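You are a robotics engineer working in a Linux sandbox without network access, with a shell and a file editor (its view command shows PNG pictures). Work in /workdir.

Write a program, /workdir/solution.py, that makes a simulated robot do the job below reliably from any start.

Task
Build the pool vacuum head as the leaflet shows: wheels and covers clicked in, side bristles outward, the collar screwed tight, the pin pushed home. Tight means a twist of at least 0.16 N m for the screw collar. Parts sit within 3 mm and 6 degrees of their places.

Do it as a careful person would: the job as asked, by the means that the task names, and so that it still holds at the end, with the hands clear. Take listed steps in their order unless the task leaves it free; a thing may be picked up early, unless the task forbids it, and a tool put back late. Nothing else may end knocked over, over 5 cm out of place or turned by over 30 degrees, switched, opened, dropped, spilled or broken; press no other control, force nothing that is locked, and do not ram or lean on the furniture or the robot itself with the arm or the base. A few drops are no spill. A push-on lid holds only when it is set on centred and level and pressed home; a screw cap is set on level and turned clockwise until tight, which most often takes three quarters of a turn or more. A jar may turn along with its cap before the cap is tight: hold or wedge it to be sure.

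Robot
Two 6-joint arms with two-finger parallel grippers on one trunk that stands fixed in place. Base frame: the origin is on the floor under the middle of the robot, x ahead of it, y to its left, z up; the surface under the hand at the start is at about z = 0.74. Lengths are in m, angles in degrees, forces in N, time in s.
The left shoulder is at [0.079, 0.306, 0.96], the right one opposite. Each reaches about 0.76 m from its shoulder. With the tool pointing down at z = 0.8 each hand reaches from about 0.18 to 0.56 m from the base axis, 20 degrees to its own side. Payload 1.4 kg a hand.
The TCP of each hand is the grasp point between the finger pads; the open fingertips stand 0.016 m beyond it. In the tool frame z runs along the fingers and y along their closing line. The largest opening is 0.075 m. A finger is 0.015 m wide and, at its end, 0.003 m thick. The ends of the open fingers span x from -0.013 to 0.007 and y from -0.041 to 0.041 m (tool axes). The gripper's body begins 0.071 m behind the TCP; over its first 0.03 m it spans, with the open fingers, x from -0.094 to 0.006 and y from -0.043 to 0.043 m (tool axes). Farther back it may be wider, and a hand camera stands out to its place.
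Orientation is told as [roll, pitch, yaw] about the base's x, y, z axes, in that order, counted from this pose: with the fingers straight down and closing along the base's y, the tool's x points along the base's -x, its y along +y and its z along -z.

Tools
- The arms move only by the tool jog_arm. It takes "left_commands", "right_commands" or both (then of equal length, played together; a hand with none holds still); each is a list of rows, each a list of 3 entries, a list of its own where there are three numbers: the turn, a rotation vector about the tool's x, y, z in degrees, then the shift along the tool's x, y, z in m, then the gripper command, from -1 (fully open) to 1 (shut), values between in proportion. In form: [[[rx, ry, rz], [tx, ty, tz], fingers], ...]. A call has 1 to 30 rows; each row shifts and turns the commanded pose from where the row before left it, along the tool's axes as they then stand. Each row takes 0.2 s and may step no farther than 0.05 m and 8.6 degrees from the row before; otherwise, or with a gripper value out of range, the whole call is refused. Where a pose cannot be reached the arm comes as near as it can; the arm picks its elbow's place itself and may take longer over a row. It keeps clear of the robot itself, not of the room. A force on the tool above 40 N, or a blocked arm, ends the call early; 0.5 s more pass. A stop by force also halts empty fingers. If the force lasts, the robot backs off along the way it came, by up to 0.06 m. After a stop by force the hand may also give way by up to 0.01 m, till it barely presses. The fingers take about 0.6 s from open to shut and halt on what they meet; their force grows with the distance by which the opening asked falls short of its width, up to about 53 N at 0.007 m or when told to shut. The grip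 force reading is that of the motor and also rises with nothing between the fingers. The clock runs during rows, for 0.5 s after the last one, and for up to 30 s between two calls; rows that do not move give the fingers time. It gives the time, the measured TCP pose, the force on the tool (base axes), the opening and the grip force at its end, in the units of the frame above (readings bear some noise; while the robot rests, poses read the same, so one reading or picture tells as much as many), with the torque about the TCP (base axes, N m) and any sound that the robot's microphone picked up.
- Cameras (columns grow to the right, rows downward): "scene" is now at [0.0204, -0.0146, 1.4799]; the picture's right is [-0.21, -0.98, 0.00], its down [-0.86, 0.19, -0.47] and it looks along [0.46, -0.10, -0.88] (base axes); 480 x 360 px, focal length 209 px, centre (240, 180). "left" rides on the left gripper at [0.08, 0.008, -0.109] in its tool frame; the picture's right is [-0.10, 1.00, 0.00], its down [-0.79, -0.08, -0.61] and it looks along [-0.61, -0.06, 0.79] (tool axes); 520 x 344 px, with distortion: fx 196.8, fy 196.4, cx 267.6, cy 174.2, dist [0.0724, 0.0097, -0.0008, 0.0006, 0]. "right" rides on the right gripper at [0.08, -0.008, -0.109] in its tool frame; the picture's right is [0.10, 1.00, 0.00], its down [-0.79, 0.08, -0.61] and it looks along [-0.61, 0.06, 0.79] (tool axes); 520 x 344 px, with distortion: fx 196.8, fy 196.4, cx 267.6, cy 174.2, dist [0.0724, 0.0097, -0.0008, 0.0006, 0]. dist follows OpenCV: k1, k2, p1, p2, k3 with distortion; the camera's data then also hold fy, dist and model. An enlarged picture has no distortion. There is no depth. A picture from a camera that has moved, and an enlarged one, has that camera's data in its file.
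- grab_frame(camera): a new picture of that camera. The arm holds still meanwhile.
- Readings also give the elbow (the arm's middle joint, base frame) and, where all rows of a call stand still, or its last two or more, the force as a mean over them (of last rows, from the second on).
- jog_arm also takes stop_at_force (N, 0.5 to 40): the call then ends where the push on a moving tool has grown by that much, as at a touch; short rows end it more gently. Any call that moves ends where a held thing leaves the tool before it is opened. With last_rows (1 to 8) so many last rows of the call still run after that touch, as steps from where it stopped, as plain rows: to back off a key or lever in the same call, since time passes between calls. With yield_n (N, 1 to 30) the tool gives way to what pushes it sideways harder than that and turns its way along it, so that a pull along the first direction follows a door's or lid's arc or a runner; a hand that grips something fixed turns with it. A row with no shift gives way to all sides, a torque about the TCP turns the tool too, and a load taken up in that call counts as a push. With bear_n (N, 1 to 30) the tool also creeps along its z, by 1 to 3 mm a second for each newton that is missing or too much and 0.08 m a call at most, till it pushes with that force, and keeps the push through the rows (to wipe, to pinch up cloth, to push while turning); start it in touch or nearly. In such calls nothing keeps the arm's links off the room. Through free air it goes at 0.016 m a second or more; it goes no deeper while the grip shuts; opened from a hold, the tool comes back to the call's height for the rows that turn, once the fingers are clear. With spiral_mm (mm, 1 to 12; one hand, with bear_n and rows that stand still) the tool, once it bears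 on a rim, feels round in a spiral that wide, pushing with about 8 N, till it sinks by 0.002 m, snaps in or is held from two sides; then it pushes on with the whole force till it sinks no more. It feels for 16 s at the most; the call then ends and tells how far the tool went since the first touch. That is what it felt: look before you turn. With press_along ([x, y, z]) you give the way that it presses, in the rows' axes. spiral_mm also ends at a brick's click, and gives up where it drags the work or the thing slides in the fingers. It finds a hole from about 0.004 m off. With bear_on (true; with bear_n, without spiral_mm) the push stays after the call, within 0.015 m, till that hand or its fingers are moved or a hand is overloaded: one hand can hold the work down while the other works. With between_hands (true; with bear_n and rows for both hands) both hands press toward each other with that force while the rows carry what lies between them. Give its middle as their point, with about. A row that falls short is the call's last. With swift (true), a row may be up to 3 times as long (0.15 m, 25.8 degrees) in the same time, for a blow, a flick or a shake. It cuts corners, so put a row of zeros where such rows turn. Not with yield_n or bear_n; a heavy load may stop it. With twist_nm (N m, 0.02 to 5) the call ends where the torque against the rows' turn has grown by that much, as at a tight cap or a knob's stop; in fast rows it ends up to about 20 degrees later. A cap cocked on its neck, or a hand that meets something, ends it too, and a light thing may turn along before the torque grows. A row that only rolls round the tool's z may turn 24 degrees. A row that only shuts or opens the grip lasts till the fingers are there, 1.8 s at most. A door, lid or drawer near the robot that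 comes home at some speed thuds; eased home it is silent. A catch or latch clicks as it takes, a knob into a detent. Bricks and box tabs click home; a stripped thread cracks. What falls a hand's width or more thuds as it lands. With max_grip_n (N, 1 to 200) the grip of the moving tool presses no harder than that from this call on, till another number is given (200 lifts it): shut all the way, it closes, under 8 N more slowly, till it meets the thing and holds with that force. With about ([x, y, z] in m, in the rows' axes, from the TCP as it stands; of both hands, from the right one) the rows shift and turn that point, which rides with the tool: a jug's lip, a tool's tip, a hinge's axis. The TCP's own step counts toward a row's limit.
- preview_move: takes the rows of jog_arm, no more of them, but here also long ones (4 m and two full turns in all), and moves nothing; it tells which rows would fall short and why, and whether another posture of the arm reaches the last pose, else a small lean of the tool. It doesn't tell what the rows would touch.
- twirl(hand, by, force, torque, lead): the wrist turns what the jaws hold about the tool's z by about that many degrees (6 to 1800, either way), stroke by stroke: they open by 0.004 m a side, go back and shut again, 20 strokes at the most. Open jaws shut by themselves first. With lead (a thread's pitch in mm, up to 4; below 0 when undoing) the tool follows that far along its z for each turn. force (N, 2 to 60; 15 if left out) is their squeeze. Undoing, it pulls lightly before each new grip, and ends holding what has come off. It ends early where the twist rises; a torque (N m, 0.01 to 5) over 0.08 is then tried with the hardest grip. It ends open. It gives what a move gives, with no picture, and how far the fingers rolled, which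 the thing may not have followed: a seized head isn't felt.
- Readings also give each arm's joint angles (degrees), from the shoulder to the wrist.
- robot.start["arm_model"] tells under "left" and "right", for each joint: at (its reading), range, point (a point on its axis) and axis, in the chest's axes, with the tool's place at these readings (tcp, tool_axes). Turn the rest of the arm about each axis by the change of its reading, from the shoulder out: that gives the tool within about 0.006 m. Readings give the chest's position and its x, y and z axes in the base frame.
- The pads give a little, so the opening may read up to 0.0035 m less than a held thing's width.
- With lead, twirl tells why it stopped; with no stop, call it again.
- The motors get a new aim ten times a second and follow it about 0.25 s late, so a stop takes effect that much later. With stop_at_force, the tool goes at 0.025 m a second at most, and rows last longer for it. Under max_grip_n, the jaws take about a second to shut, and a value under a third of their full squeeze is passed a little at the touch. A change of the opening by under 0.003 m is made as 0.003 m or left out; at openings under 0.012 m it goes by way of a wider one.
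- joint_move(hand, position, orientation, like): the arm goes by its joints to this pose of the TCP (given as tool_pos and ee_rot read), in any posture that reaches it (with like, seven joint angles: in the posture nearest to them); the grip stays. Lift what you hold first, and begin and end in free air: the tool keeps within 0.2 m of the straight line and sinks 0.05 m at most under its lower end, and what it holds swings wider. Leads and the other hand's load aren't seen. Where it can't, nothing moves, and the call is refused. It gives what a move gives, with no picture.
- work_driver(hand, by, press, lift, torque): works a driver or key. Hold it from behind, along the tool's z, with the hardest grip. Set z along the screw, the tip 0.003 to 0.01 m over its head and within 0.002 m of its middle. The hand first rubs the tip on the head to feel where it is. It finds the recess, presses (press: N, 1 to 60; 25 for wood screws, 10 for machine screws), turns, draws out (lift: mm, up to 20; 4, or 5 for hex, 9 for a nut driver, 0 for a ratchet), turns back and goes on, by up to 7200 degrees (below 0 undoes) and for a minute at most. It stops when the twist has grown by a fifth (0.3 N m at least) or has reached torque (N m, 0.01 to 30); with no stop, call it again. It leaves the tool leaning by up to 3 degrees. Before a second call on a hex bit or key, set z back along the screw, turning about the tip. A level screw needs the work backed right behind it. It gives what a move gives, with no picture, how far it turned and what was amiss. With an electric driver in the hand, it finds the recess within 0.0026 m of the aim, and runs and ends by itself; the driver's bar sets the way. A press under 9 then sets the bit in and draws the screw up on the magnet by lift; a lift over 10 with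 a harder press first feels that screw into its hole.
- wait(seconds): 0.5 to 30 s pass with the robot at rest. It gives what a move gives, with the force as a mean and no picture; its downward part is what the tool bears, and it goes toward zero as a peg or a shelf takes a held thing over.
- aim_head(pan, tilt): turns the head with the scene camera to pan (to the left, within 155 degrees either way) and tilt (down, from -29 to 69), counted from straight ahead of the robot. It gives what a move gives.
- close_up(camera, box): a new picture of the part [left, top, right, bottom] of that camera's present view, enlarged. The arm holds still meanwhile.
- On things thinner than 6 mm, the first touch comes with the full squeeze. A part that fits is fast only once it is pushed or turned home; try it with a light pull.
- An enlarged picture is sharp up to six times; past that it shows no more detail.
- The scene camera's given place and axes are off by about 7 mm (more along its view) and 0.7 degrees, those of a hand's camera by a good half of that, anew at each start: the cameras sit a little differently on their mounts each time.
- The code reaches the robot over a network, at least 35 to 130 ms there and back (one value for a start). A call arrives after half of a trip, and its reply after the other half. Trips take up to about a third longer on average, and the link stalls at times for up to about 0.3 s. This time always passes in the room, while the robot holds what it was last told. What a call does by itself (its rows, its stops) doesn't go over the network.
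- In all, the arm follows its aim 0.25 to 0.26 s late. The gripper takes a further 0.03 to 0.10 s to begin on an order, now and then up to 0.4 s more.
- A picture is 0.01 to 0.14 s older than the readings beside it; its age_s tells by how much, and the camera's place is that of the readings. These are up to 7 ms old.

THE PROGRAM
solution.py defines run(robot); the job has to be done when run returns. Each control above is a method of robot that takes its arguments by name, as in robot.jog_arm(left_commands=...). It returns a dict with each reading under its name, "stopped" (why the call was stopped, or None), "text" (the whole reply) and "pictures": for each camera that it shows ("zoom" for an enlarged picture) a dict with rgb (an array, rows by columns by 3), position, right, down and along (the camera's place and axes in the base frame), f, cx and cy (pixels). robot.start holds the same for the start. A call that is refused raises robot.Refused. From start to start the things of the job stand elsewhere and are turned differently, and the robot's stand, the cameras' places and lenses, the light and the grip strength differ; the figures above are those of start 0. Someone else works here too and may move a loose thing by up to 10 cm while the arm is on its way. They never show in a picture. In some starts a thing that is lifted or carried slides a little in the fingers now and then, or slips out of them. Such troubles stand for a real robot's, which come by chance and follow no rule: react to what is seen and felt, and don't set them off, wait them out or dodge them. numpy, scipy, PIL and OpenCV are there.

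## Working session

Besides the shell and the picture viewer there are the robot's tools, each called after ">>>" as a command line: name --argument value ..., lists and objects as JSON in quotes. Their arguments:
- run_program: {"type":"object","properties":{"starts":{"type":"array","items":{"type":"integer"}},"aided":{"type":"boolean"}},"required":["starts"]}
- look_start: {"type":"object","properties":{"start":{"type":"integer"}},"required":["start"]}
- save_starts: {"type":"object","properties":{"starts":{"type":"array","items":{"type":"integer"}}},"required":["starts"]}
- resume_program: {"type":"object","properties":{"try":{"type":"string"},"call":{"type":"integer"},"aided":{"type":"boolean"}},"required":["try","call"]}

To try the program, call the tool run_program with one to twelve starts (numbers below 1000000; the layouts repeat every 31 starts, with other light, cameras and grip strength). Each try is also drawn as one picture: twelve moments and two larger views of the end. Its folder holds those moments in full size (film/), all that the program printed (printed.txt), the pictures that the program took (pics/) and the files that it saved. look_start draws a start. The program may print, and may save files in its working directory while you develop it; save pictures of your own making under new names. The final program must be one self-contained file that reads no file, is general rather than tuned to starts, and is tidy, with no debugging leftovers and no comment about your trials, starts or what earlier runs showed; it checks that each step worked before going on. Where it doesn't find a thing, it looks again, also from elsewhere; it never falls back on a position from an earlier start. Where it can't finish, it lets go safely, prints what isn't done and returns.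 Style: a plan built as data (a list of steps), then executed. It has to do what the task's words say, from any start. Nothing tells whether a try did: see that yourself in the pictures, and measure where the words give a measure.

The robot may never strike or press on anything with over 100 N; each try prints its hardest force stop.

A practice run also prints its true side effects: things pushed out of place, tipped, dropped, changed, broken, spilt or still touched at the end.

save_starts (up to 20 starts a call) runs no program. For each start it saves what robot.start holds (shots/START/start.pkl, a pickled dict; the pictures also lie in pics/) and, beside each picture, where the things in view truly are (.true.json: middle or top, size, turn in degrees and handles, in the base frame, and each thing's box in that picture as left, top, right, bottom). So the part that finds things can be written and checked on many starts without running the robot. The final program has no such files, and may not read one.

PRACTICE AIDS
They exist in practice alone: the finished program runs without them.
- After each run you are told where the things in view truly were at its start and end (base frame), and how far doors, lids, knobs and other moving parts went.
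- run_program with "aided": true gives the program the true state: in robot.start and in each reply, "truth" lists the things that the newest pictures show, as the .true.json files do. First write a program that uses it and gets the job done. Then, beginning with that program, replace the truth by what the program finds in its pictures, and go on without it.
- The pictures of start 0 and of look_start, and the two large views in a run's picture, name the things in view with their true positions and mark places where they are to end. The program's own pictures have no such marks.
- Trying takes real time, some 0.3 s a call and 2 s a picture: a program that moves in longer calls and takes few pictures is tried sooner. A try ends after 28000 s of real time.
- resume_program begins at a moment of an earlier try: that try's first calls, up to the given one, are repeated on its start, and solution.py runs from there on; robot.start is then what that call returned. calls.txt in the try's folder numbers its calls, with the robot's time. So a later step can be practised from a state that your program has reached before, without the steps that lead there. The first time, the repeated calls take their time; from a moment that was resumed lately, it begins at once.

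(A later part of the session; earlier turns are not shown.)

```bash
cd /workdir; ls; wc -l src/*.py; ls dev tools; df -h . | tail -1; du -sh runs
```

```text
dev
pics
runs
shots
solution.py
src
start0
tmp
tools
   186 src/a_geometry.py
   308 src/b_models.py
   310 src/c_vision.py
   350 src/d_arm.py
   246 src/e_bench.py
   290 src/f_plan.py
   546 src/g_job.py
   177 src/h_steps.py
  2413 total
dev:
base.py
draw.py
f1.py
g1.py
g10.py
g11.py
g12.py
g13.py
g14.py
g15.py
g2.py
g3.py
g4.py
g5.py
g6.py
g7.py
g8.py
g9.py
geofit.py
geofit2.py
h1.py
h10.py
h11.py
h12.py
h13.py
h2.py
h3.py
h4.py
h5.py
h6.py
h7.py
h8.py
h9.py
hooks.py
i1.py
i2.py
i3.py
i4.py
i5.py
i6.py
j1.py
j2.py
j3.py
j4.py
j5.py
j6.py
k1.py
k10.py
k2.py
k3.py
k4.py
k5.py
k6.py
k7.py
k8.py
k9.py
l1.py
l2.py
l3.py
l4.py
lib.py
lib2.py
m1.py
m2.py
main1.py
main2.py
mock.py
mockd.py
mockx.py
mv.py
n1.py
n2.py
n3.py
n4.py
n5.py
n6.py
n7.py
n8.py
o1.py
p1.py
p2.py
p3.py
p4.py
p5.py
parts.py
probe1.py
q1.py
q2.py
q3.py
q4.py
q5.py
q6.py
q7.py
q8.py
shapes.py
v1.py
v2.py
v3.py
v4.py
vis.py
x1.py
x17.py
x18.py
x19.py
x2.py
x20.py
x21.py
x3.py
x4.py
x5.py
x6.py
x_nudge.py
x_scene.py

tools:
build.py
ed.py
lg.sh
mont.py
ov.sh
/dev/vda        252G  7.1G   75G   9% /
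5.5G	runs
```

```bash
cd /workdir; cat src/a_geometry.py src/b_models.py
```

```text
from contextlib import suppress
from dataclasses import dataclass, replace
from functools import lru_cache

import cv2
import numpy as np
from scipy.optimize import least_squares
from scipy.spatial import ConvexHull
from scipy.spatial.transform import Rotation
from scipy.special import ndtr

MM = 1e-3
DEG = np.pi / 180
TABLE = 0.74
UP = np.array([0.0, 0.0, 1.0])
DOWN = np.diag([-1.0, 1.0, -1.0])


# ---------------------------------------------------------------- geometry

def rot(v):
    """The rotation matrix of a rotation vector."""
    a = np.sqrt(v[0] ** 2 + v[1] ** 2 + v[2] ** 2) + 1e-12
    K = np.array([[0, -v[2], v[1]], [v[2], 0, -v[0]], [-v[1], v[0], 0]]) / a
    return np.eye(3) + np.sin(a) * K + (1 - np.cos(a)) * K @ K


def rx(a):
    return rot((a, 0, 0))


def ry(a):
    return rot((0, a, 0))


def rz(a):
    return rot((0, 0, a))


def rotvec(R):
    return Rotation.from_matrix(R).as_rotvec()


def angle(R):
    return np.arccos(np.clip((np.trace(R) - 1) / 2, -1, 1))


def turn_onto(a, b):
    """The least rotation that takes direction a to direction b."""
    v = np.cross(a, b)
    return rot(unit(v) * np.arctan2(norm(v), np.dot(a, b)))


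def norm(v):
    return float(np.linalg.norm(v))


def unit(v):
    return np.asarray(v) / (norm(v) + 1e-12)


def pose(p=(0, 0, 0), R=None):
    T = np.eye(4)
    T[:3, 3] = p
    if R is not None:
        T[:3, :3] = R
    return T


def inv(T):
    return pose(-T[:3, :3].T @ T[:3, 3], T[:3, :3].T)


def shifted(T, d):
    return pose(T[:3, 3] + d, T[:3, :3])


def turned(T, R):
    """The pose T turned about its own origin by R, given in the outer frame."""
    return pose(T[:3, 3], R @ T[:3, :3])


def apply(T, P):
    return P @ T[:3, :3].T + T[:3, 3]


def offset(A, B):
    """Shift and turn, in the outer frame, that take pose A to pose B."""
    return np.r_[B[:3, 3] - A[:3, 3], rotvec(B[:3, :3] @ A[:3, :3].T)]


def moved(T, x):
    return pose(T[:3, 3] + x[:3], rot(x[3:]) @ T[:3, :3])


def circle(n, start=0.0):
    a = (np.arange(n) + start) * 2 * np.pi / n
    return np.c_[np.cos(a), np.sin(a)]


def grid(*axes):
    return np.stack(np.meshgrid(*axes, indexing='ij'), -1).reshape(-1, len(axes))


AXES = {'z': np.eye(3), 'x': np.eye(3)[[2, 0, 1]], 'y': np.eye(3)[[1, 2, 0]]}


class Shape:
    """Convex solids, which hide what is behind them, and the edges that a picture shows. Built in mm."""

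    def __init__(self):
        self.corners, self.planes, self.lines, self.rims, self.barrels = [], [], [], [], []

    def solid(self, points):
        points = np.array(points, float) * MM
        planes = ConvexHull(points).equations
        self.corners.append(points)
        self.planes.append(planes[np.unique(planes.round(6), axis=0, return_index=True)[1]].astype(np.float32))

    def path(self, points):
        points = np.array(points, float) * MM
        self.lines += zip(points, points[1:])

    def loop(self, points):
        self.path([*points, points[0]])

    def prism(self, outline, axis, lo, hi, edges=True):
        a, b = (np.array([[u, v, w] for u, v in outline], float) @ AXES[axis].T for w in (lo, hi))
        self.solid(np.r_[a, b])
        if edges:
            self.loop(a)
            self.loop(b)
            self.lines += zip(a * MM, b * MM)

    def box(self, x, y, z, edges=True):
        self.prism([(x[0], y[0]), (x[1], y[0]), (x[1], y[1]), (x[0], y[1])], 'z', *z, edges)

    def rim(self, r, height, axis='z', at=(0, 0)):
        self.rims.append((AXES[axis], np.array([*at, height]) * MM, r * MM))

    def drum(self, r, lo, hi, axis='z', at=(0, 0), rims=(0, 1), bore=0):
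        """A cylinder, or a tube where a bore is given."""
        ring = circle(16)
        if bore:
            for a, b in zip(ring, np.roll(ring, 1, 0)):
                self.prism(np.array([a * r, b * r, b * bore * 1.02, a * bore * 1.02]) + at, axis, lo, hi, False)
        else:
            self.prism(ring * r + at, axis, lo, hi, False)
        for i in rims:
            self.rim(r, (lo, hi)[i], axis, at)
        self.barrels.append((AXES[axis], np.array(at) * MM, r * MM, lo * MM, hi * MM))

    def samples(self, eye, gap):
        """Points on the edges and on the outlines of round sides as seen from eye, and their tangents."""
        lines, points, tangents = list(self.lines), [], []
        for A, at, r, lo, hi in self.barrels:
            e = (eye @ A)[:2] - at
            for side in (-1, 1):
                a = np.arctan2(e[1], e[0]) + side * np.arccos(r / max(norm(e), r * 1.001))
                c = at + r * np.array([np.cos(a), np.sin(a)])
                lines.append((A @ [*c, lo], A @ [*c, hi]))
        a, b = np.array(lines).transpose(1, 0, 2)
        length = np.linalg.norm(b - a, axis=1)
        n = np.floor(length / gap + 0.37).astype(int)
        i = np.repeat(np.arange(len(n)), n)
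        t = (np.arange(n.sum()) - np.repeat(np.cumsum(n) - n, n) + 0.5) / n[i]
        points.append(a[i] + t[:, None] * (b - a)[i])
        tangents.append((b - a)[i] / length[i, None])
        for A, centre, r in self.rims:
            c = circle(max(6, int(2 * np.pi * r / gap)), 0.3)
            points.append((centre + r * c @ np.eye(3)[:2]) @ A.T)
            tangents.append(c @ [[0, 1, 0], [-1, 0, 0]] @ A.T)
        return np.vstack(points), np.vstack(tangents)

    def hides(self, P, eye, grow=-0.12 * MM):
        """Which of the points P a solid, grown by so much, hides from eye."""
        if not len(P) or not self.planes:
            return np.zeros(len(P), bool)
        E = np.vstack(self.planes) - np.float32([0, 0, 0, grow])
        first = np.cumsum([0] + [len(e) for e in self.planes[:-1]])
        a = E[:, :3] @ P.T.astype(np.float32) + E[:, 3:]
        b = (E[:, :3] @ eye.astype(np.float32) + E[:, 3])[:, None]
        t = a / np.where(a == b, np.float32(1e-9), a - b)
        enter = np.maximum.reduceat(np.where(a > 0, np.where(b > 0, 9, t), 0), first)
        leave = np.minimum.reduceat(np.where(b > 0, t, 1), first)
        return (enter < leave).any(0)


# ---------------------------------------------------------------- the things, in mm

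PLATE = 16 * MM
SIGNS = (-1, 1)
CORNERS = [(1, 1), (1, -1), (-1, 1), (-1, -1)]


def oblong(x, y, half_x, half_y, z):
    return [(x + a * half_x, y + b * half_y, z) for a, b in ((-1, -1), (1, -1), (1, 1), (-1, 1))]


def wall(shape, axis, inner, side, span, thick, high, bevel):
    """A wall along an axis, from `inner` outward to that side, with a lead-in on its inner top edge."""
    outer = inner + side * thick
    section = [(inner, 0), (outer, 0), (outer, high), (inner + side * bevel, high), (inner, high - 1.5 * bevel)]
    shape.prism(section if axis == 'x' else [(v, u) for u, v in section], axis, *span)


def plate_shape():
    s = Shape()
    s.loop(oblong(0, 0, 75, 180, 0))
    s.box((-75, 75), (-180, 180), (-5.6, 0), False)
    for a, b in CORNERS:
        s.loop(oblong(36 * a, 134 * b, 21.5, 8.5, 0))
    return s


def deck_shape():
    s = plate_shape()
    s.loop(oblong(0, 0, 75, 180, -5.6))
    for a, b in CORNERS:
        x, slot, frame = 36 * a, 134 * b, 77 * b
        for c in SIGNS:
            wall(s, 'x', slot + 17.2 * c, c, (x - 8.05, x + 8.05), 4.25, 10.6, 1.6)
            for d in SIGNS:
                wall(s, 'y', x + 3.8 * d, d, (slot + 8.9 * c, slot + 17.4 * c), 4.25, 10.6, 1.6)
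            wall(s, 'x', frame + 27.4 * c, c, (x - 18.7, x + 18.7), 3.3, 5, 1.3)
            wall(s, 'y', x + 15.4 * c, c, (frame - 27.4, frame + 27.4), 3.3, 5, 1.3)
    for c in SIGNS:
        s.box((-22, 22), (169 * c - 1.95, 169 * c + 1.95), (0, 17.2))
        s.box((54 + 11.67 * c, 54 + 14.17 * c), (-12.3, 12.3), (0, 15.6))
        s.rim(4.4, 5.9 * c, 'y', (34.2, 54))
    s.box((43.2, 64.8), (-5.9, 5.9), (0, 43.85))
    s.box((48.4, 59.6), (18.7, 22.25), (0, 39.65))
    s.drum(21.85, 0, 16, rims=(0,))
    s.drum(22.1, 16, 29.7, rims=(1,))
    s.drum(21.85, 29.7, 32.6, rims=(1,))
    s.drum(16.45, 32.6, 45.5)
    s.prism(circle(16) * 15.3, 'z', 45.5, 47.1, False)
    s.rim(15.3, 47.1)
    s.rim(13.3, 47.1)
    return s


def wheel_shape():
    s = Shape()
    s.drum(20, -5.85, 5.85, 'y')
    s.prism(circle(16) * 18.8, 'y', -7.06, 7.06, False)
    s.drum(3.5, -17.4, 17.4, 'y')
    for c in SIGNS:
        s.rim(15.9, 7.06 * c, 'y')
        s.rim(18.8, 7.06 * c, 'y')
    return s


def block_shape(x, y, z):
    s = Shape()
    s.box((-x, x), (-y, y), (-z, z))
    return s


def weight_shape():
    s = block_shape(14.8, 26.8, 8.45)
    for c in SIGNS:
        s.path([(4.8 * c, -10, 8.45), (4.8 * c, 10, 8.45)])
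    return s


def brush_shape():
    s = block_shape(28.5, 8.33, 11.84)
    s.box((-25.55, 25.55), (8.33, 21.2), (-8.5, 1.5))
    return s


def ring_shape():
    s = Shape()
    s.drum(21.5, -1.8, 1.8, bore=16.93)
    for c in SIGNS:
        s.rim(16.93, 1.8 * c)
    return s


def swivel_shape():
    s = Shape()
    s.drum(21.3, -29, -27)
    s.drum(19.2, -27, 27, rims=(0,))
    s.prism(circle(16) * 18.3, 'z', 27, 29, False)
    s.rim(18.3, 29)
    s.rim(15.9, 29)
    return s


def collar_shape():
    s = Shape()
    s.drum(27.5, -11.9, 11.9)
    s.rim(19.9, 11.9)
    return s


def fork_shape():
    s = Shape()
    s.drum(14, -8.5, 62)
    s.rim(11.3, 62)
    s.box((-10.8, 10.8), (-12.3, 12.3), (-16.7, -8.5))
    for c in SIGNS:
        s.box((-10.8, 10.8), (6.5 * c, 12.3 * c), (-62, -16.7))
        s.rim(4.35, 12.3 * c, 'y', (-27.7, 0))
    return s


def pin_shape():
    s = block_shape(7.8, 9.7, 7.8)
    s.drum(3.95, 9.7, 38, 'y')
    s.prism(circle(16) * 2.4, 'y', 38, 39.5, False)
    s.rim(2.4, 39.5, 'y')
    return s


def stand_shape():
    s = Shape()
    s.box((-27, 27), (-27, 27), (0, 3))
    s.box((-30, 30), (-9, 9), (3, 14))
    return s


def tray_shape():
    s = Shape()
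    s.box((-135, 135), (-26, 26), (0, 3))
    for x in (-100, -33, 33, 100):
        s.box((x - 19, x + 19), (-11, 11), (3, 9))
    return s


def finger_shape(opening):
    """The fingers in the tool frame: their solids, and their outline as the hand's camera sees it."""
    s = Shape()
    knuckle = [(8.2, 0, -12.3), (8.2, 7.4, -12.3), (-29, 0, -12.3), (-29, 4, -12.3)]
    for c in SIGNS:
        def placed(points):
            return [(x, c * (opening / MM / 2 + thick), z) for x, thick, z in points]
        s.solid(placed([(7, 0, 16), (7.8, 2.6, 15.7), (-3.5, 0, 16), (-3.5, 2.6, 15.7), *knuckle]))
        s.solid(placed([(8.5, 22, -47.6), (8.5, 1, -66), (8.5, 22, -66), (-60, 2, -47), (-60, 12, -66), *knuckle]))
        s.path(placed([(-45.4, 2.1, -30), (-16.1, 0.1, 1.7), (-3.45, 0.1, 15.9), (7, 0.1, 16), (7.8, 2.58, 15.7),
                       (8.2, 7.42, -12.3), (8.5, 22, -47.6)]))
    return s


def hand_shape(opening):
    s = finger_shape(opening)
    s.box((-94, 8), (-47, 47), (-135, -66), False)
    return s


def spins(axis, degrees):
    return [rot(np.eye(3)['xyz'.index(axis)] * a * DEG) for a in degrees]


def seat(x, y, z, yaw=0):
    return pose(np.array([x, y, z]) * MM, rz(yaw * DEG))


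@dataclass
class Pinch:
    """A way to hold a part: the fingertips' place and the tool's axes in the part's frame."""
    tool: np.ndarray
    width: float
    cost: float
    fits: bool


def pinches(at, width, headings, leans=range(-30, 51, 10), cost=0.0, fits=True, frame=np.eye(3)):
    """Holds from above at that point, closing along the y of each heading; `fits` if they serve at the seat."""
    return [Pinch(pose(np.array(at) * MM, frame @ rz(h * DEG) @ ry(-a * DEG) @ DOWN) @ pose(-FINGERTIPS),
                  width * MM, cost, fits) for h in headings for a in leans]


@dataclass(eq=False)
class Kind:
    name: str
    shape: Shape
    tone: str
    period: int                                         # yaw after which it looks the same; 0 if round
    plain: float                                        # the rating at which a picture plainly shows it
    pinches: list = ()
    seats: list = ()                                    # its places in the deck's frame
    gates: tuple = ()                                   # narrows: mm before the seat, and the play to either side
    nose: float = 0                                     # mm from its origin to what leads through the gates
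    pushes: tuple = (6,)                                # N with which it is pushed home, in turn
    clicks: bool = False
    squeeze: float = 50
    same: list = (np.eye(3),)                           # turns that leave it as it is
    either: list = None                                 # those of them that the hand may have at the seat
    rests: list = (np.eye(3),)                          # the ways it can lie
    inward: tuple = (0, 0, -1)
    floor: float = 0.0                                  # the height of what it lies on at first
    short: float = 0                                    # mm before the seat at which it is let go
    weight: float = 0.2
    aim: float = 1.5                                    # mm by which the fingers may miss their place on it
    farther: float = 0                                  # mm by which its rounded edges make it look farther away
    proud: float = 2.5                                  # mm by which it may stand before its seat when let go
    zoom: float = 2.2
    tries: int = 12                                     # at its gates, before it is taken afresh

    def top(self, T):
        return apply(T, np.vstack(self.shape.corners))[:, 2].max()

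    def bottom(self, T):
        return apply(T, np.vstack(self.shape.corners))[:, 2].min()

    def lying(self, R, x, y, floor=None):
        floor = self.floor if floor is None else floor
        return pose((x, y, TABLE + floor - (np.vstack(self.shape.corners) @ R[2]).min()), R)

    def settled(self, T):
        """The pose T, tilted to the nearest of the ways to lie."""
        up = T[2, :3]
        rests = [S @ R[2] for R in self.rests for S in self.same] + [*np.eye(3), *-np.eye(3)]
        return turned(T, turn_onto(T[:3, :3] @ max(rests, key=lambda rest: rest @ up), UP))

    def like(self, T, other):
        """Of the poses that look the same as T, the one turned most like the other."""
        twins = HALF if self.period == 180 and len(self.same) == 1 else self.same
        return pose(T[:3, 3], min((T[:3, :3] @ S for S in twins), key=lambda R: angle(R.T @ other[:3, :3])))

    def guesses(self, x, y, step=15):
        return [self.lying(rz(a * DEG) @ R, x, y) for i, R in enumerate(self.rests)
                for a in range(0, 360 if i else max(1, self.period), step)]

    def tumbles(self):
        """Rotations that cover all the ways in which it may have fallen."""
        ups = []
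        for up in map(unit, grid(*[[1e-6, -1, 1, -0.4, 0.4]] * 3)[1:]):
            if all(up @ S @ other < 0.96 for other in ups for S in self.same):
                ups.append(up)
        return [rz(a * DEG) @ turn_onto(up, UP) for up in ups for a in range(0, 360, 18)]

    def attitudes(self):
        """More ways to set it down: tilted, so that it falls upright, or on another of its sides."""
        x, y, z = np.ptp(np.vstack(self.shape.corners), axis=0)
        tilt = min(20, np.arctan(min(x, y) / z) / 2 / DEG)
        tilts = (tilt, -tilt)[:1 + (self.period == 360)]
        long, short = 'xy' if x > y else 'yx'
        return spins(long, (*tilts, 90, 90 + tilt / 2, 180)) + spins(short, (*tilts, 90))

    def rolled_pinches(self):
        """Holds from all round, by which it is righted after a fall."""
        widths = {h: p.width / MM for p in self.pinches for h in range(0, self.period or 90, 90)
                  if abs(rz(h * DEG)[:, 1] @ p.tool[:3, 1]) > 0.99}
        middle, leans = (0, 0, 30 * (self is FORK)), range(-180, 180, 12)
        height = np.ptp(np.vstack(self.shape.corners)[:, 2]) / MM
        holds = [p for h, width in widths.items() for p in pinches(middle, width, [h], leans, 1.5, False)]
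        if 10 < height < 30:
            holds += pinches(middle, height, [0], leans[::2], 2.5, False, rx(90 * DEG))
        return holds


FINGERTIPS = np.array([1.5, 0, 11]) * MM
ROUND, HALF = spins('z', range(0, 360, 15)), spins('z', (0, 180))

DECK = Kind('deck', deck_shape(), 'blue', 360, 1.3, floor=PLATE - 5.6 * MM)
DECK_PLATE = plate_shape()
TRAY = Kind('tray', tray_shape(), 'card', 180, 1.3)
STAND = Kind('stand', stand_shape(), 'card', 180, 1.1)
WHEEL = Kind('wheel', wheel_shape(), 'white', 180, 0.95,
             pinches((0, 0, 15), 14.1, [0]) + pinches((0, 0, 0), 40, [90], range(-90, 91, 10), 1, False),
             [seat(36 * a, 134 * b, 4.3) for a, b in CORNERS], [(26.3, 4, 1.8), (16.5, 4, 1.4), (10, 1.9, 1.4)],
             pushes=(10, 20), clicks=True, same=[S @ H for S in spins('y', range(0, 360, 15)) for H in HALF],
             either=HALF, rests=[np.eye(3), rx(56 * DEG)], farther=-1.2)
WEIGHT = Kind('weight', weight_shape(), 'grey', 180, 1.35,
              pinches((0, 0, 5.5), 29.6, [90]) + pinches((0, 0, 5.5), 53.6, [0], cost=1),
              [seat(36 * a, 77 * b, 8.45) for a, b in CORNERS], [(5, 1.4, 1.4)], 8.45, weight=2.2, same=HALF,
              farther=-1, proud=1.2)
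COVER = Kind('cover', block_shape(18.4, 30.5, 7.5), 'yellow', 180, 1.5,
             pinches((0, 0, 3.5), 36.8, [90]) + pinches((0, 0, 3.5), 61, [0], cost=1.5),
             [seat(36 * a, 77 * b, 12.5) for a, b in CORNERS], [(11.9, 0.55, 0.55)], 7.5, pushes=(10, 20), clicks=True,
             squeeze=40, same=HALF, farther=1.3)
BRUSH = Kind('brush', brush_shape(), 'dark', 360, 1.45,
             pinches((0, 0, 4), 57, [90, 270]) + pinches((0, 0, 9.5), 16.7, [0, 180], cost=0.7),
             [seat(0, 169, 11.84), seat(0, -169, 11.84, 180)], [(20, 0.6, 1.2)], 11.84, pushes=(10, 18), farther=-1)
RING = Kind('ring', ring_shape(), 'red', 0, 1.4,
            pinches((0, 0, 3), 43, [0], range(-20, 41, 10)) + pinches((0, 0, 4.8), 43, [0], range(-10, 11, 10), 2),
            [seat(0, 0, 36)], [(12.9, 1.3, 1.3)], 1.8, pushes=(), squeeze=10, same=ROUND, short=2, aim=0.8, proud=4,
            floor=14 * MM)
SWIVEL = Kind('swivel', swivel_shape(), 'white', 0, 0.95, pinches((0, 0, 12), 38.4, [0]),
              [seat(0, 0, 67.8)], [(8.4, 1.3, 1.3)], 29, squeeze=30, same=ROUND)
COLLAR = Kind('collar', collar_shape(), 'dark', 0, 1.45, pinches((0, 0, 3), 55, [0], range(-10, 41, 10)),
              [seat(0, 0, 35.2)], [(73.5, 3, 3), (50, 1.4, 1.4)], pushes=(4,), squeeze=30, same=ROUND, short=8, proud=11)
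FORK = Kind('fork', fork_shape(), 'white', 180, 0.85,       # from ahead, the swivel would hide its seat
            pinches((0, 0, 30), 28, (45, 135)) + pinches((0, 0, 30), 28, (60, 120), cost=0.4)
            + pinches((0, 0, 30), 28, (75, 90, 105), cost=1.2) + pinches((0, 0, 30), 28, (-25, 0, 25), fits=False),
            [seat(54, 0, 62)], [(44, 2, 0.35), (15.6, 0.35, 2)], 62, same=HALF, zoom=2.0, tries=24)
PIN = Kind('pin', pin_shape(), 'orange', 360, 1.4,          # the more the hand leans, the less the pin's tip shows
           [pinches((0, -3, 2), 15.6, [90], [lean], 0.25 * (lean - 33))[0] for lean in (33, 36, 39, 42)]
           + pinches((0, 0, 2), 15.6, [90, 270], fits=False),
           [seat(54, -21.8, 34.2)], [(29, 1.5, 1.5)], 39.5, inward=(0, 1, 0), short=12, proud=21, zoom=2.6)
PARTS = [WHEEL, WEIGHT, COVER, BRUSH, RING, SWIVEL, COLLAR, FORK, PIN]
```

```bash
cd /workdir; cat src/c_vision.py
```

```text
# ---------------------------------------------------------------- pictures

def ramp(v, lo, hi):
    return np.clip((v - lo) / (hi - lo), 0, 1)


def given_pose(shot):
    axes = np.array([shot['right'], shot['down'], shot['along']]).T
    return pose(shot['position'], Rotation.from_matrix(axes).as_matrix())


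class Picture:
    """A picture without distortion, taken from pose T, of things about `distance` away."""

    def __init__(self, shot, T, distance):
        self.rgb, self.f, self.T, self.distance = shot['rgb'], shot['f'], T, distance
        self.centre = np.array([shot['cx'], shot['cy']]) - 0.5
        self.size = np.array(self.rgb.shape[1::-1])
        self.image = cv2.GaussianBlur(self.rgb.astype(np.float32), (0, 0), 0.7)
        self.maps = {}

    def pixels(self, C):
        return C[..., :2] / np.maximum(C[..., 2:], 1e-3) * self.f + self.centre

    def project(self, P):
        return self.pixels(apply(inv(self.T), P))

    def rays(self, u):
        return np.concatenate([(u - self.centre) / self.f, np.ones_like(u[..., :1])], -1) @ self.T[:3, :3].T

    def on_plane(self, u, point, normal=UP):
        rays = self.rays(u)
        return self.T[:3, 3] + rays * (np.dot(point - self.T[:3, 3], normal) / (rays @ normal))[..., None]

    def ground(self, z):
        """For every pixel, the point at that height which it shows; far away where it looks over it."""
        rays = self.rays(np.dstack(np.meshgrid(*(np.arange(n, dtype=float) for n in self.size))))
        return self.T[:3, 3] + rays * ((z - self.T[2, 3]) / np.minimum(rays[..., 2:], -0.01))

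    def scale(self, point):
        """Pixels to the metre at that point."""
        return self.f / max(0.08, self.T[:3, 2] @ (point - self.T[:3, 3]))

    def grain(self):
        """Two maps that tell the direction of edges: cosine and sine of twice its angle, faded where there is none."""
        if 'grain' not in self.maps:
            soft = cv2.GaussianBlur(np.sqrt(self.image + 4) * 16, (0, 0), 0.9)
            gx, gy = cv2.Sobel(soft, -1, 1, 0) / 8, cv2.Sobel(soft, -1, 0, 1) / 8
            xx, yy, xy = (gx * gx).sum(2), (gy * gy).sum(2), (gx * gy).sum(2)
            self.maps['grain'] = (xx - yy) / (xx + yy + 30), 2 * xy / (xx + yy + 30)
        return self.maps['grain']

    def tone(self, name):
        """How well each pixel has the named colour (0 to 1), taking the table around it as a neutral grey."""
        if name not in self.maps:
            if 'relative' not in self.maps:
                small = cv2.resize(self.rgb, None, fx=0.125, fy=0.125, interpolation=cv2.INTER_AREA)
                plain = (np.ptp(small, axis=2) < 0.22 * small.max(2)) & (small.max(2) > 70)
                small[~plain] = np.median(small[plain], 0) if plain.any() else 150
                ground = cv2.medianBlur(small, min(99, int(0.008 * self.f / self.distance) * 2 + 1))
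                ground = cv2.resize(cv2.blur(ground.astype(np.float32), (3, 3)), tuple(self.size))
                r, g, b = cv2.split(np.log(self.image + 10) - np.log(ground + 10))
                self.maps['relative'] = g, r - g, g - b
            self.maps[name] = TONES[name](*self.maps['relative']).astype(np.float32)
        return self.maps[name]

    def cover(self, shape, T):
        """The pixels that the shape's solids cover."""
        mask = np.zeros(self.rgb.shape[:2], np.uint8)
        for corners in shape.corners:
            u = np.clip(self.project(apply(T, corners)), -4000, 4000)
            cv2.fillConvexPoly(mask, cv2.convexHull(np.round(u * 16).astype(np.int32)), 1, shift=4)
        return mask


def neutral(red, yellow):
    return ramp(np.hypot(red, yellow), 0.35, 0.2)


def deck_blue(light, red, yellow):
    return ramp(-red - yellow, 0.7, 1.0) * ramp(light, -1.5, -1.0)


TONES = {
    'blue': lambda light, red, yellow: ramp(-red - yellow, 0.35, 0.7),
    'yellow': lambda light, red, yellow: ramp(yellow - red, 0.3, 0.55) * ramp(red, 0.6, 0.45) * ramp(yellow, 0, 0.3),
    'orange': lambda light, red, yellow: ramp(red, 0.38, 0.55) * ramp(yellow - 0.5 * red, -0.1, 0.1),
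    'red': lambda light, red, yellow: ramp(red, 0.5, 0.8) * ramp(yellow - 0.5 * red, 0.1, -0.1),
    'card': lambda light, red, yellow: ramp(red + yellow, 0.3, 0.5) * ramp(red, 0.6, 0.45) * ramp(yellow, 1.0, 0.8),
    'white': lambda light, red, yellow: ramp(light, 0.03, 0.25) * neutral(red, yellow),
    'grey': lambda light, red, yellow: ramp(-red - yellow, 0.025, 0.065) * neutral(red, yellow) * ramp(light, -1.4, -1),
    'dark': lambda light, red, yellow: (ramp(-light - 2 * yellow, 0.3, 0.7) * ramp(red, 0.5, 0.3)
                                        * (1 - deck_blue(light, red, yellow))),
}


def visible(shape, T, pic, others=(), gap=5):
    """Edge points of the shape at T that the picture shows, gap pixels apart: points, pixels and normals there."""
    eye, M = apply(inv(T), pic.T[:3, 3]), inv(pic.T) @ T
    P, tangent = shape.samples(eye, gap / pic.scale(T[:3, 3]))
    C = apply(M, P)
    u = pic.pixels(C)
    i = np.flatnonzero((C[:, 2] > 0.02) & (u > 3).all(1) & (u < pic.size - 4).all(1))
    for other, at in others:
        i = i[~other.hides(apply(inv(at) @ T, P[i]), apply(inv(at), pic.T[:3, 3]), 0.6 * MM)]
    i = i[~shape.hides(P[i], eye)]
    t = (pic.pixels(C[i] + 1e-4 * tangent[i] @ M[:3, :3].T) - u[i]) * C[i, 2:] / (1e-4 * pic.f)
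    length = np.linalg.norm(t, axis=1)
    keep = length > 0.2
    return P[i[keep]], u[i[keep]], t[keep, ::-1] * [-1, 1] / length[keep, None]


def read(image, u):
    return image[tuple(np.clip(np.round(u).astype(int), 0, np.array(image.shape[1::-1]) - 1).T[::-1])]


def window_sum(image, u, weights, reach):
    """For every shift within reach, the weighted sum of the image at the shifted pixels u."""
    if not len(u):
        return np.zeros((2 * reach + 1, 2 * reach + 1), np.float32)
    u = np.round(u).astype(int)
    lo, hi = u.min(0), u.max(0) + 1
    kernel = np.zeros((hi - lo)[::-1], np.float32)
    np.add.at(kernel, tuple((u - lo).T[::-1]), weights)
    patch = cv2.warpAffine(image, np.float32([[1, 0, reach - lo[0]], [0, 1, reach - lo[1]]]),
                           tuple(hi - lo + 2 * reach), flags=cv2.INTER_NEAREST)
    return cv2.matchTemplate(patch, kernel, cv2.TM_CCORR)


def likeness(shape, tone, T, pic, others=(), reach=0):
    """For every shift within reach: how well the shape's edges, and the colour step at its outline, suit the picture."""
    _, u, n = visible(shape, T, pic, others, 3)
    if len(u) < 8:
        return np.zeros((2, 2 * reach + 1, 2 * reach + 1))
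    cos, sin = pic.grain()
    edges = (window_sum(cos, u, n[:, 0] ** 2 - n[:, 1] ** 2, reach) + window_sum(sin, u, 2 * n[:, 0] * n[:, 1], reach))
    mask = pic.cover(shape, T)
    inward = read(mask, u + 2 * n).astype(np.float32) - read(mask, u - 2 * n)
    colour = window_sum(pic.tone(tone), np.r_[u + 2 * n, u - 2 * n], np.r_[inward, -inward], reach)
    return np.array([edges / len(u), colour / max(8, abs(inward).sum())])


def search(shape, tone, guesses, pic, others, reach, normal=UP):
    """Slides each guessed pose by up to reach (m) in the plane of that normal; gives (score, pose), best first."""
    found = []
    for T in guesses:
        pixels = int(np.ceil(reach * pic.scale(T[:3, 3])))
        fall = np.linspace(-1, 1, 2 * pixels + 1) ** 2
        score = likeness(shape, tone, T, pic, others, pixels).sum(0) - 0.04 * (fall + fall[:, None])
        shift = np.array(np.unravel_index(score.argmax(), score.shape)[::-1]) - pixels
        seen = visible(shape, T, pic, (), 12)[0]
        middle = apply(T, seen.mean(0)) if len(seen) else T[:3, 3]
        found.append((score.max(), shifted(T, pic.on_plane(pic.project(middle) + shift, middle, normal) - middle)))
    return sorted(found, key=lambda f: -f[0])


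def edge_marks(image, u, n, reach):
    """The strongest steps of colour along the normals n: their offsets in pixels and their strengths."""
    along = np.arange(-reach - 2, reach + 3, dtype=np.float32)
    steps = []
    for side in (-1.5, 0, 1.5):
        xy = ((u + side * n[:, ::-1] * [1, -1])[:, None] + along[:, None] * n[:, None]).astype(np.float32)
        v = cv2.remap(image, xy, None, cv2.INTER_LINEAR, borderMode=cv2.BORDER_REPLICATE).reshape(*xy.shape[:2], -1)
        steps.append((v[:, 2:] - v[:, :-2]) * 4 / np.sqrt(v.mean(1, keepdims=True) + 4))
    m = np.linalg.norm(sum(steps) / 3, axis=2) - 0.5 * np.linalg.norm(steps[0] - steps[2], axis=2)
    a, b, c = m[:, :-2], m[:, 1:-1], m[:, 2:]
    peak = np.where((b > a) & (b >= c) & (b > 1.6), b, 0)
    place = along[2:-2] + np.clip(0.5 * (a - c) / np.minimum(a - 2 * b + c, -1e-6), -0.5, 0.5)
    best = np.argsort(-peak * np.exp(-0.5 * (along[2:-2] / reach) ** 2), axis=1)[:, :4]
    return np.take_along_axis(place, best, 1), np.take_along_axis(peak, best, 1)


def choose_marks(residual, strength, sigma):
    """For each edge point the mark that suits it best: its residual and its weight."""
    weight = strength / (strength + 5) * np.exp(-0.5 * (residual / sigma) ** 2)
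    best = weight.argmax(1)[:, None]
    return np.take_along_axis(residual, best, 1)[:, 0], np.take_along_axis(weight, best, 1)[:, 0]


def slopes(pic, T, P, n):
    """The pixels of the shape's points P, and how a shift and a turn of the shape move them along their normals."""
    arms = P @ T[:3, :3].T
    C = apply(inv(pic.T), arms + T[:3, 3])
    g = np.c_[n, -(n * C[:, :2]).sum(1) / C[:, 2]] * (pic.f / C[:, 2:]) @ pic.T[:3, :3].T
    return pic.pixels(C), np.c_[g, np.cross(arms, g)]


def belief(shift, turn, R=np.eye(3)):
    """The information matrix of a pose that is known to so many mm and degrees along and about the axes R."""
    A = np.kron(np.eye(2), R)
    return A @ np.diag(np.r_[np.ones(3) * shift * MM, np.ones(3) * turn * DEG] ** -2) @ A.T


class Outline:
    """The edges of a shape that some pictures show from about the pose T; with a tone, its silhouette in that tone."""

    def __init__(self, shape, T, pics, others=(), tone=None, gap=5):
        self.views = []
        for pic in pics:
            P, u, n = visible(shape, T, pic, others, gap)
            if tone and len(P):
                mask = pic.cover(shape, T)
                outer = read(mask, u + 2 * n) != read(mask, u - 2 * n)
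                P, n = P[outer], n[outer]
            if len(P):
                self.views.append((pic, pic.tone(tone) * 80 + 20 if tone else pic.image, P, n))

    def best(self, starts, info, step, margin, prior=None):
        """The best fit from these starts, and from hops of `step` mm as long as they better it by the margin."""
        best = (starts[0], -1.0)
        for _ in range(5):
            found = max((self.fit(T, info, (3, 1.5, 0.8), prior) for T in starts), key=lambda f: f[1])
            if found[1] < best[1] + margin:
                break
            best, starts = found, [shifted(found[0], d * step * MM) for d in np.r_[np.eye(3), -np.eye(3)]]
        return best

    def fit(self, T, info, reaches, prior=None):
        """Moves the shape till its edges lie on those of the pictures, which are sought within the reaches (mm)
        in turn. Gives the pose and how well it fits (0 to 1)."""
        prior, quality = T if prior is None else prior, 0.0
        for reach in reaches if self.views else ():
            marks = []
            for pic, image, P, n in self.views:
                u, pixels = pic.project(apply(T, P)), max(2, round(reach * MM * pic.scale(apply(T, P.mean(0)))))
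                marks.append((pic, P, u, n, pixels, *edge_marks(image, u, n, pixels)))
            for share in np.geomspace(0.6, 0.25, 5):
                H, b, weights = info.copy(), info @ offset(T, prior), []
                for pic, P, u, n, pixels, place, strength in marks:
                    now, J = slopes(pic, T, P, n)
                    sigma = max(0.7, share * pixels)
                    residual, weight = choose_marks(place - ((now - u) * n).sum(1)[:, None], strength, sigma)
                    k = weight / (2 * sigma) ** 2
                    H += (J.T * k) @ J
                    b += J.T @ (k * residual)
                    weights.append(weight)
                T = moved(T, np.linalg.solve(H, b))
            quality = np.concatenate(weights).sum() / max(30, sum(map(len, weights)))
        return T, float(quality)


def fit(shape, T, pics, info, others=(), reaches=(3, 1.2, 0.5), prior=None, tone=None):
    """Fits the shape to the pictures, or to a tone in them; what it shows of itself is found anew halfway."""
    prior, half = T if prior is None else prior, (len(reaches) + 1) // 2
    for part in filter(None, (reaches[:half], reaches[half:])):
        T, quality = Outline(shape, T, pics, others, tone).fit(T, info, part, prior)
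    return T, quality


def measure(shape, T, pics, info, others, prior=None):
    """Fits the shape to the pictures from about T, taking care not to settle on a neighbouring edge."""
    prior = T if prior is None else prior
    T = Outline(shape, T, pics, others).best([T], info, 2.5, 0.04, prior)[0]
    return fit(shape, T, pics, info, others, (1.2, 0.6), prior)


def blobs(pic, kind, free, count):
    """The pixels in the free part of the picture at which patches of the kind's tone stand out most."""
    size = (0.05 if kind is DECK else 0.008) * pic.f / pic.distance
    tone = pic.tone(kind.tone) + (0.7 * pic.tone('dark') if kind.tone == 'white' else 0)
    tone = cv2.medianBlur(tone, 5)
    if kind is not DECK:
        tone = cv2.morphologyEx(tone, cv2.MORPH_TOPHAT, np.ones((int(9 * size),) * 2))
    tone = cv2.GaussianBlur(tone * free, (0, 0), size)
    rows, columns = np.nonzero((tone > 0.1) & (tone == cv2.dilate(tone, np.ones((int(size * 2) * 2 + 1,) * 2))))
    peaks = []
    for u in np.c_[columns, rows][np.argsort(-tone[rows, columns])].astype(float):
        if len(peaks) < count and all(norm(u - other) > 2.5 * size for other in peaks):
            peaks.append(u)
    return peaks


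def rating(kind, T, quality, pic, others):
    """How plainly the picture shows the thing at T: by the fit, the edges, the outline's colour and the inside's."""
    edges, outline = likeness(kind.shape, kind.tone, T, pic, others).ravel()
    inside = pic.cover(kind.shape, T)
    return float(quality + edges + 0.5 * outline + 0.5 * cv2.mean(pic.tone(kind.tone), inside)[0])


def match(kind, guesses, pic, others, reach, tries=3, info=belief((6, 6, 2), (1, 1, 10))):
    """The best poses of a thing that lies within reach of one of the guesses: (rating, pose), best first."""
    found = []
    for _, T in search(kind.shape, kind.tone, guesses, pic, others, reach)[:tries]:
        T, quality = fit(kind.shape, T, [pic], info, others, (5, 3, 2))
        found.append((rating(kind, T, quality, pic, others), T))
    return sorted(found, key=lambda f: -f[0])


def share_seen(shape, T, pic, others):
    """The share of the shape's edges that neither other things nor the picture's border cut off."""
    eye = apply(inv(T), pic.T[:3, 3])
    points = shape.samples(eye, 4 / pic.scale(T[:3, 3]))[0]
    return len(visible(shape, T, pic, others, 4)[0]) / max(1, (~shape.hides(points, eye)).sum())


def mosaic(robot):
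    """The scene camera's view of the table, enlarged piece by piece and matched in brightness."""
    robot.aim_head(pan=0, tilt=60)
    whole = robot.grab_frame(camera='scene')['pictures']['scene']['rgb'].astype(np.float32)
    height, width = whole.shape[0] // 4, whole.shape[1] // 4
    shots, tiles = [], []
    for top, left in grid(np.arange(2) * height + whole.shape[0] * 5 // 18, np.arange(4) * width).tolist():
        shots.append(robot.close_up(camera='scene', box=[left, top, left + width, top + height])['pictures']['zoom'])
        small = cv2.resize(shots[-1]['rgb'], (width, height), interpolation=cv2.INTER_AREA)
        gain = np.median((whole[top:top + height, left:left + width] + 5) / (small + 5.0), (0, 1))
        tiles.append(np.clip(shots[-1]['rgb'] * gain, 0, 255).astype(np.uint8))
    shot = dict(shots[0], rgb=np.vstack([np.hstack(tiles[:4]), np.hstack(tiles[4:])]))
    return Picture(shot, given_pose(shot), (shot['position'][2] - TABLE) * 1.15)
```

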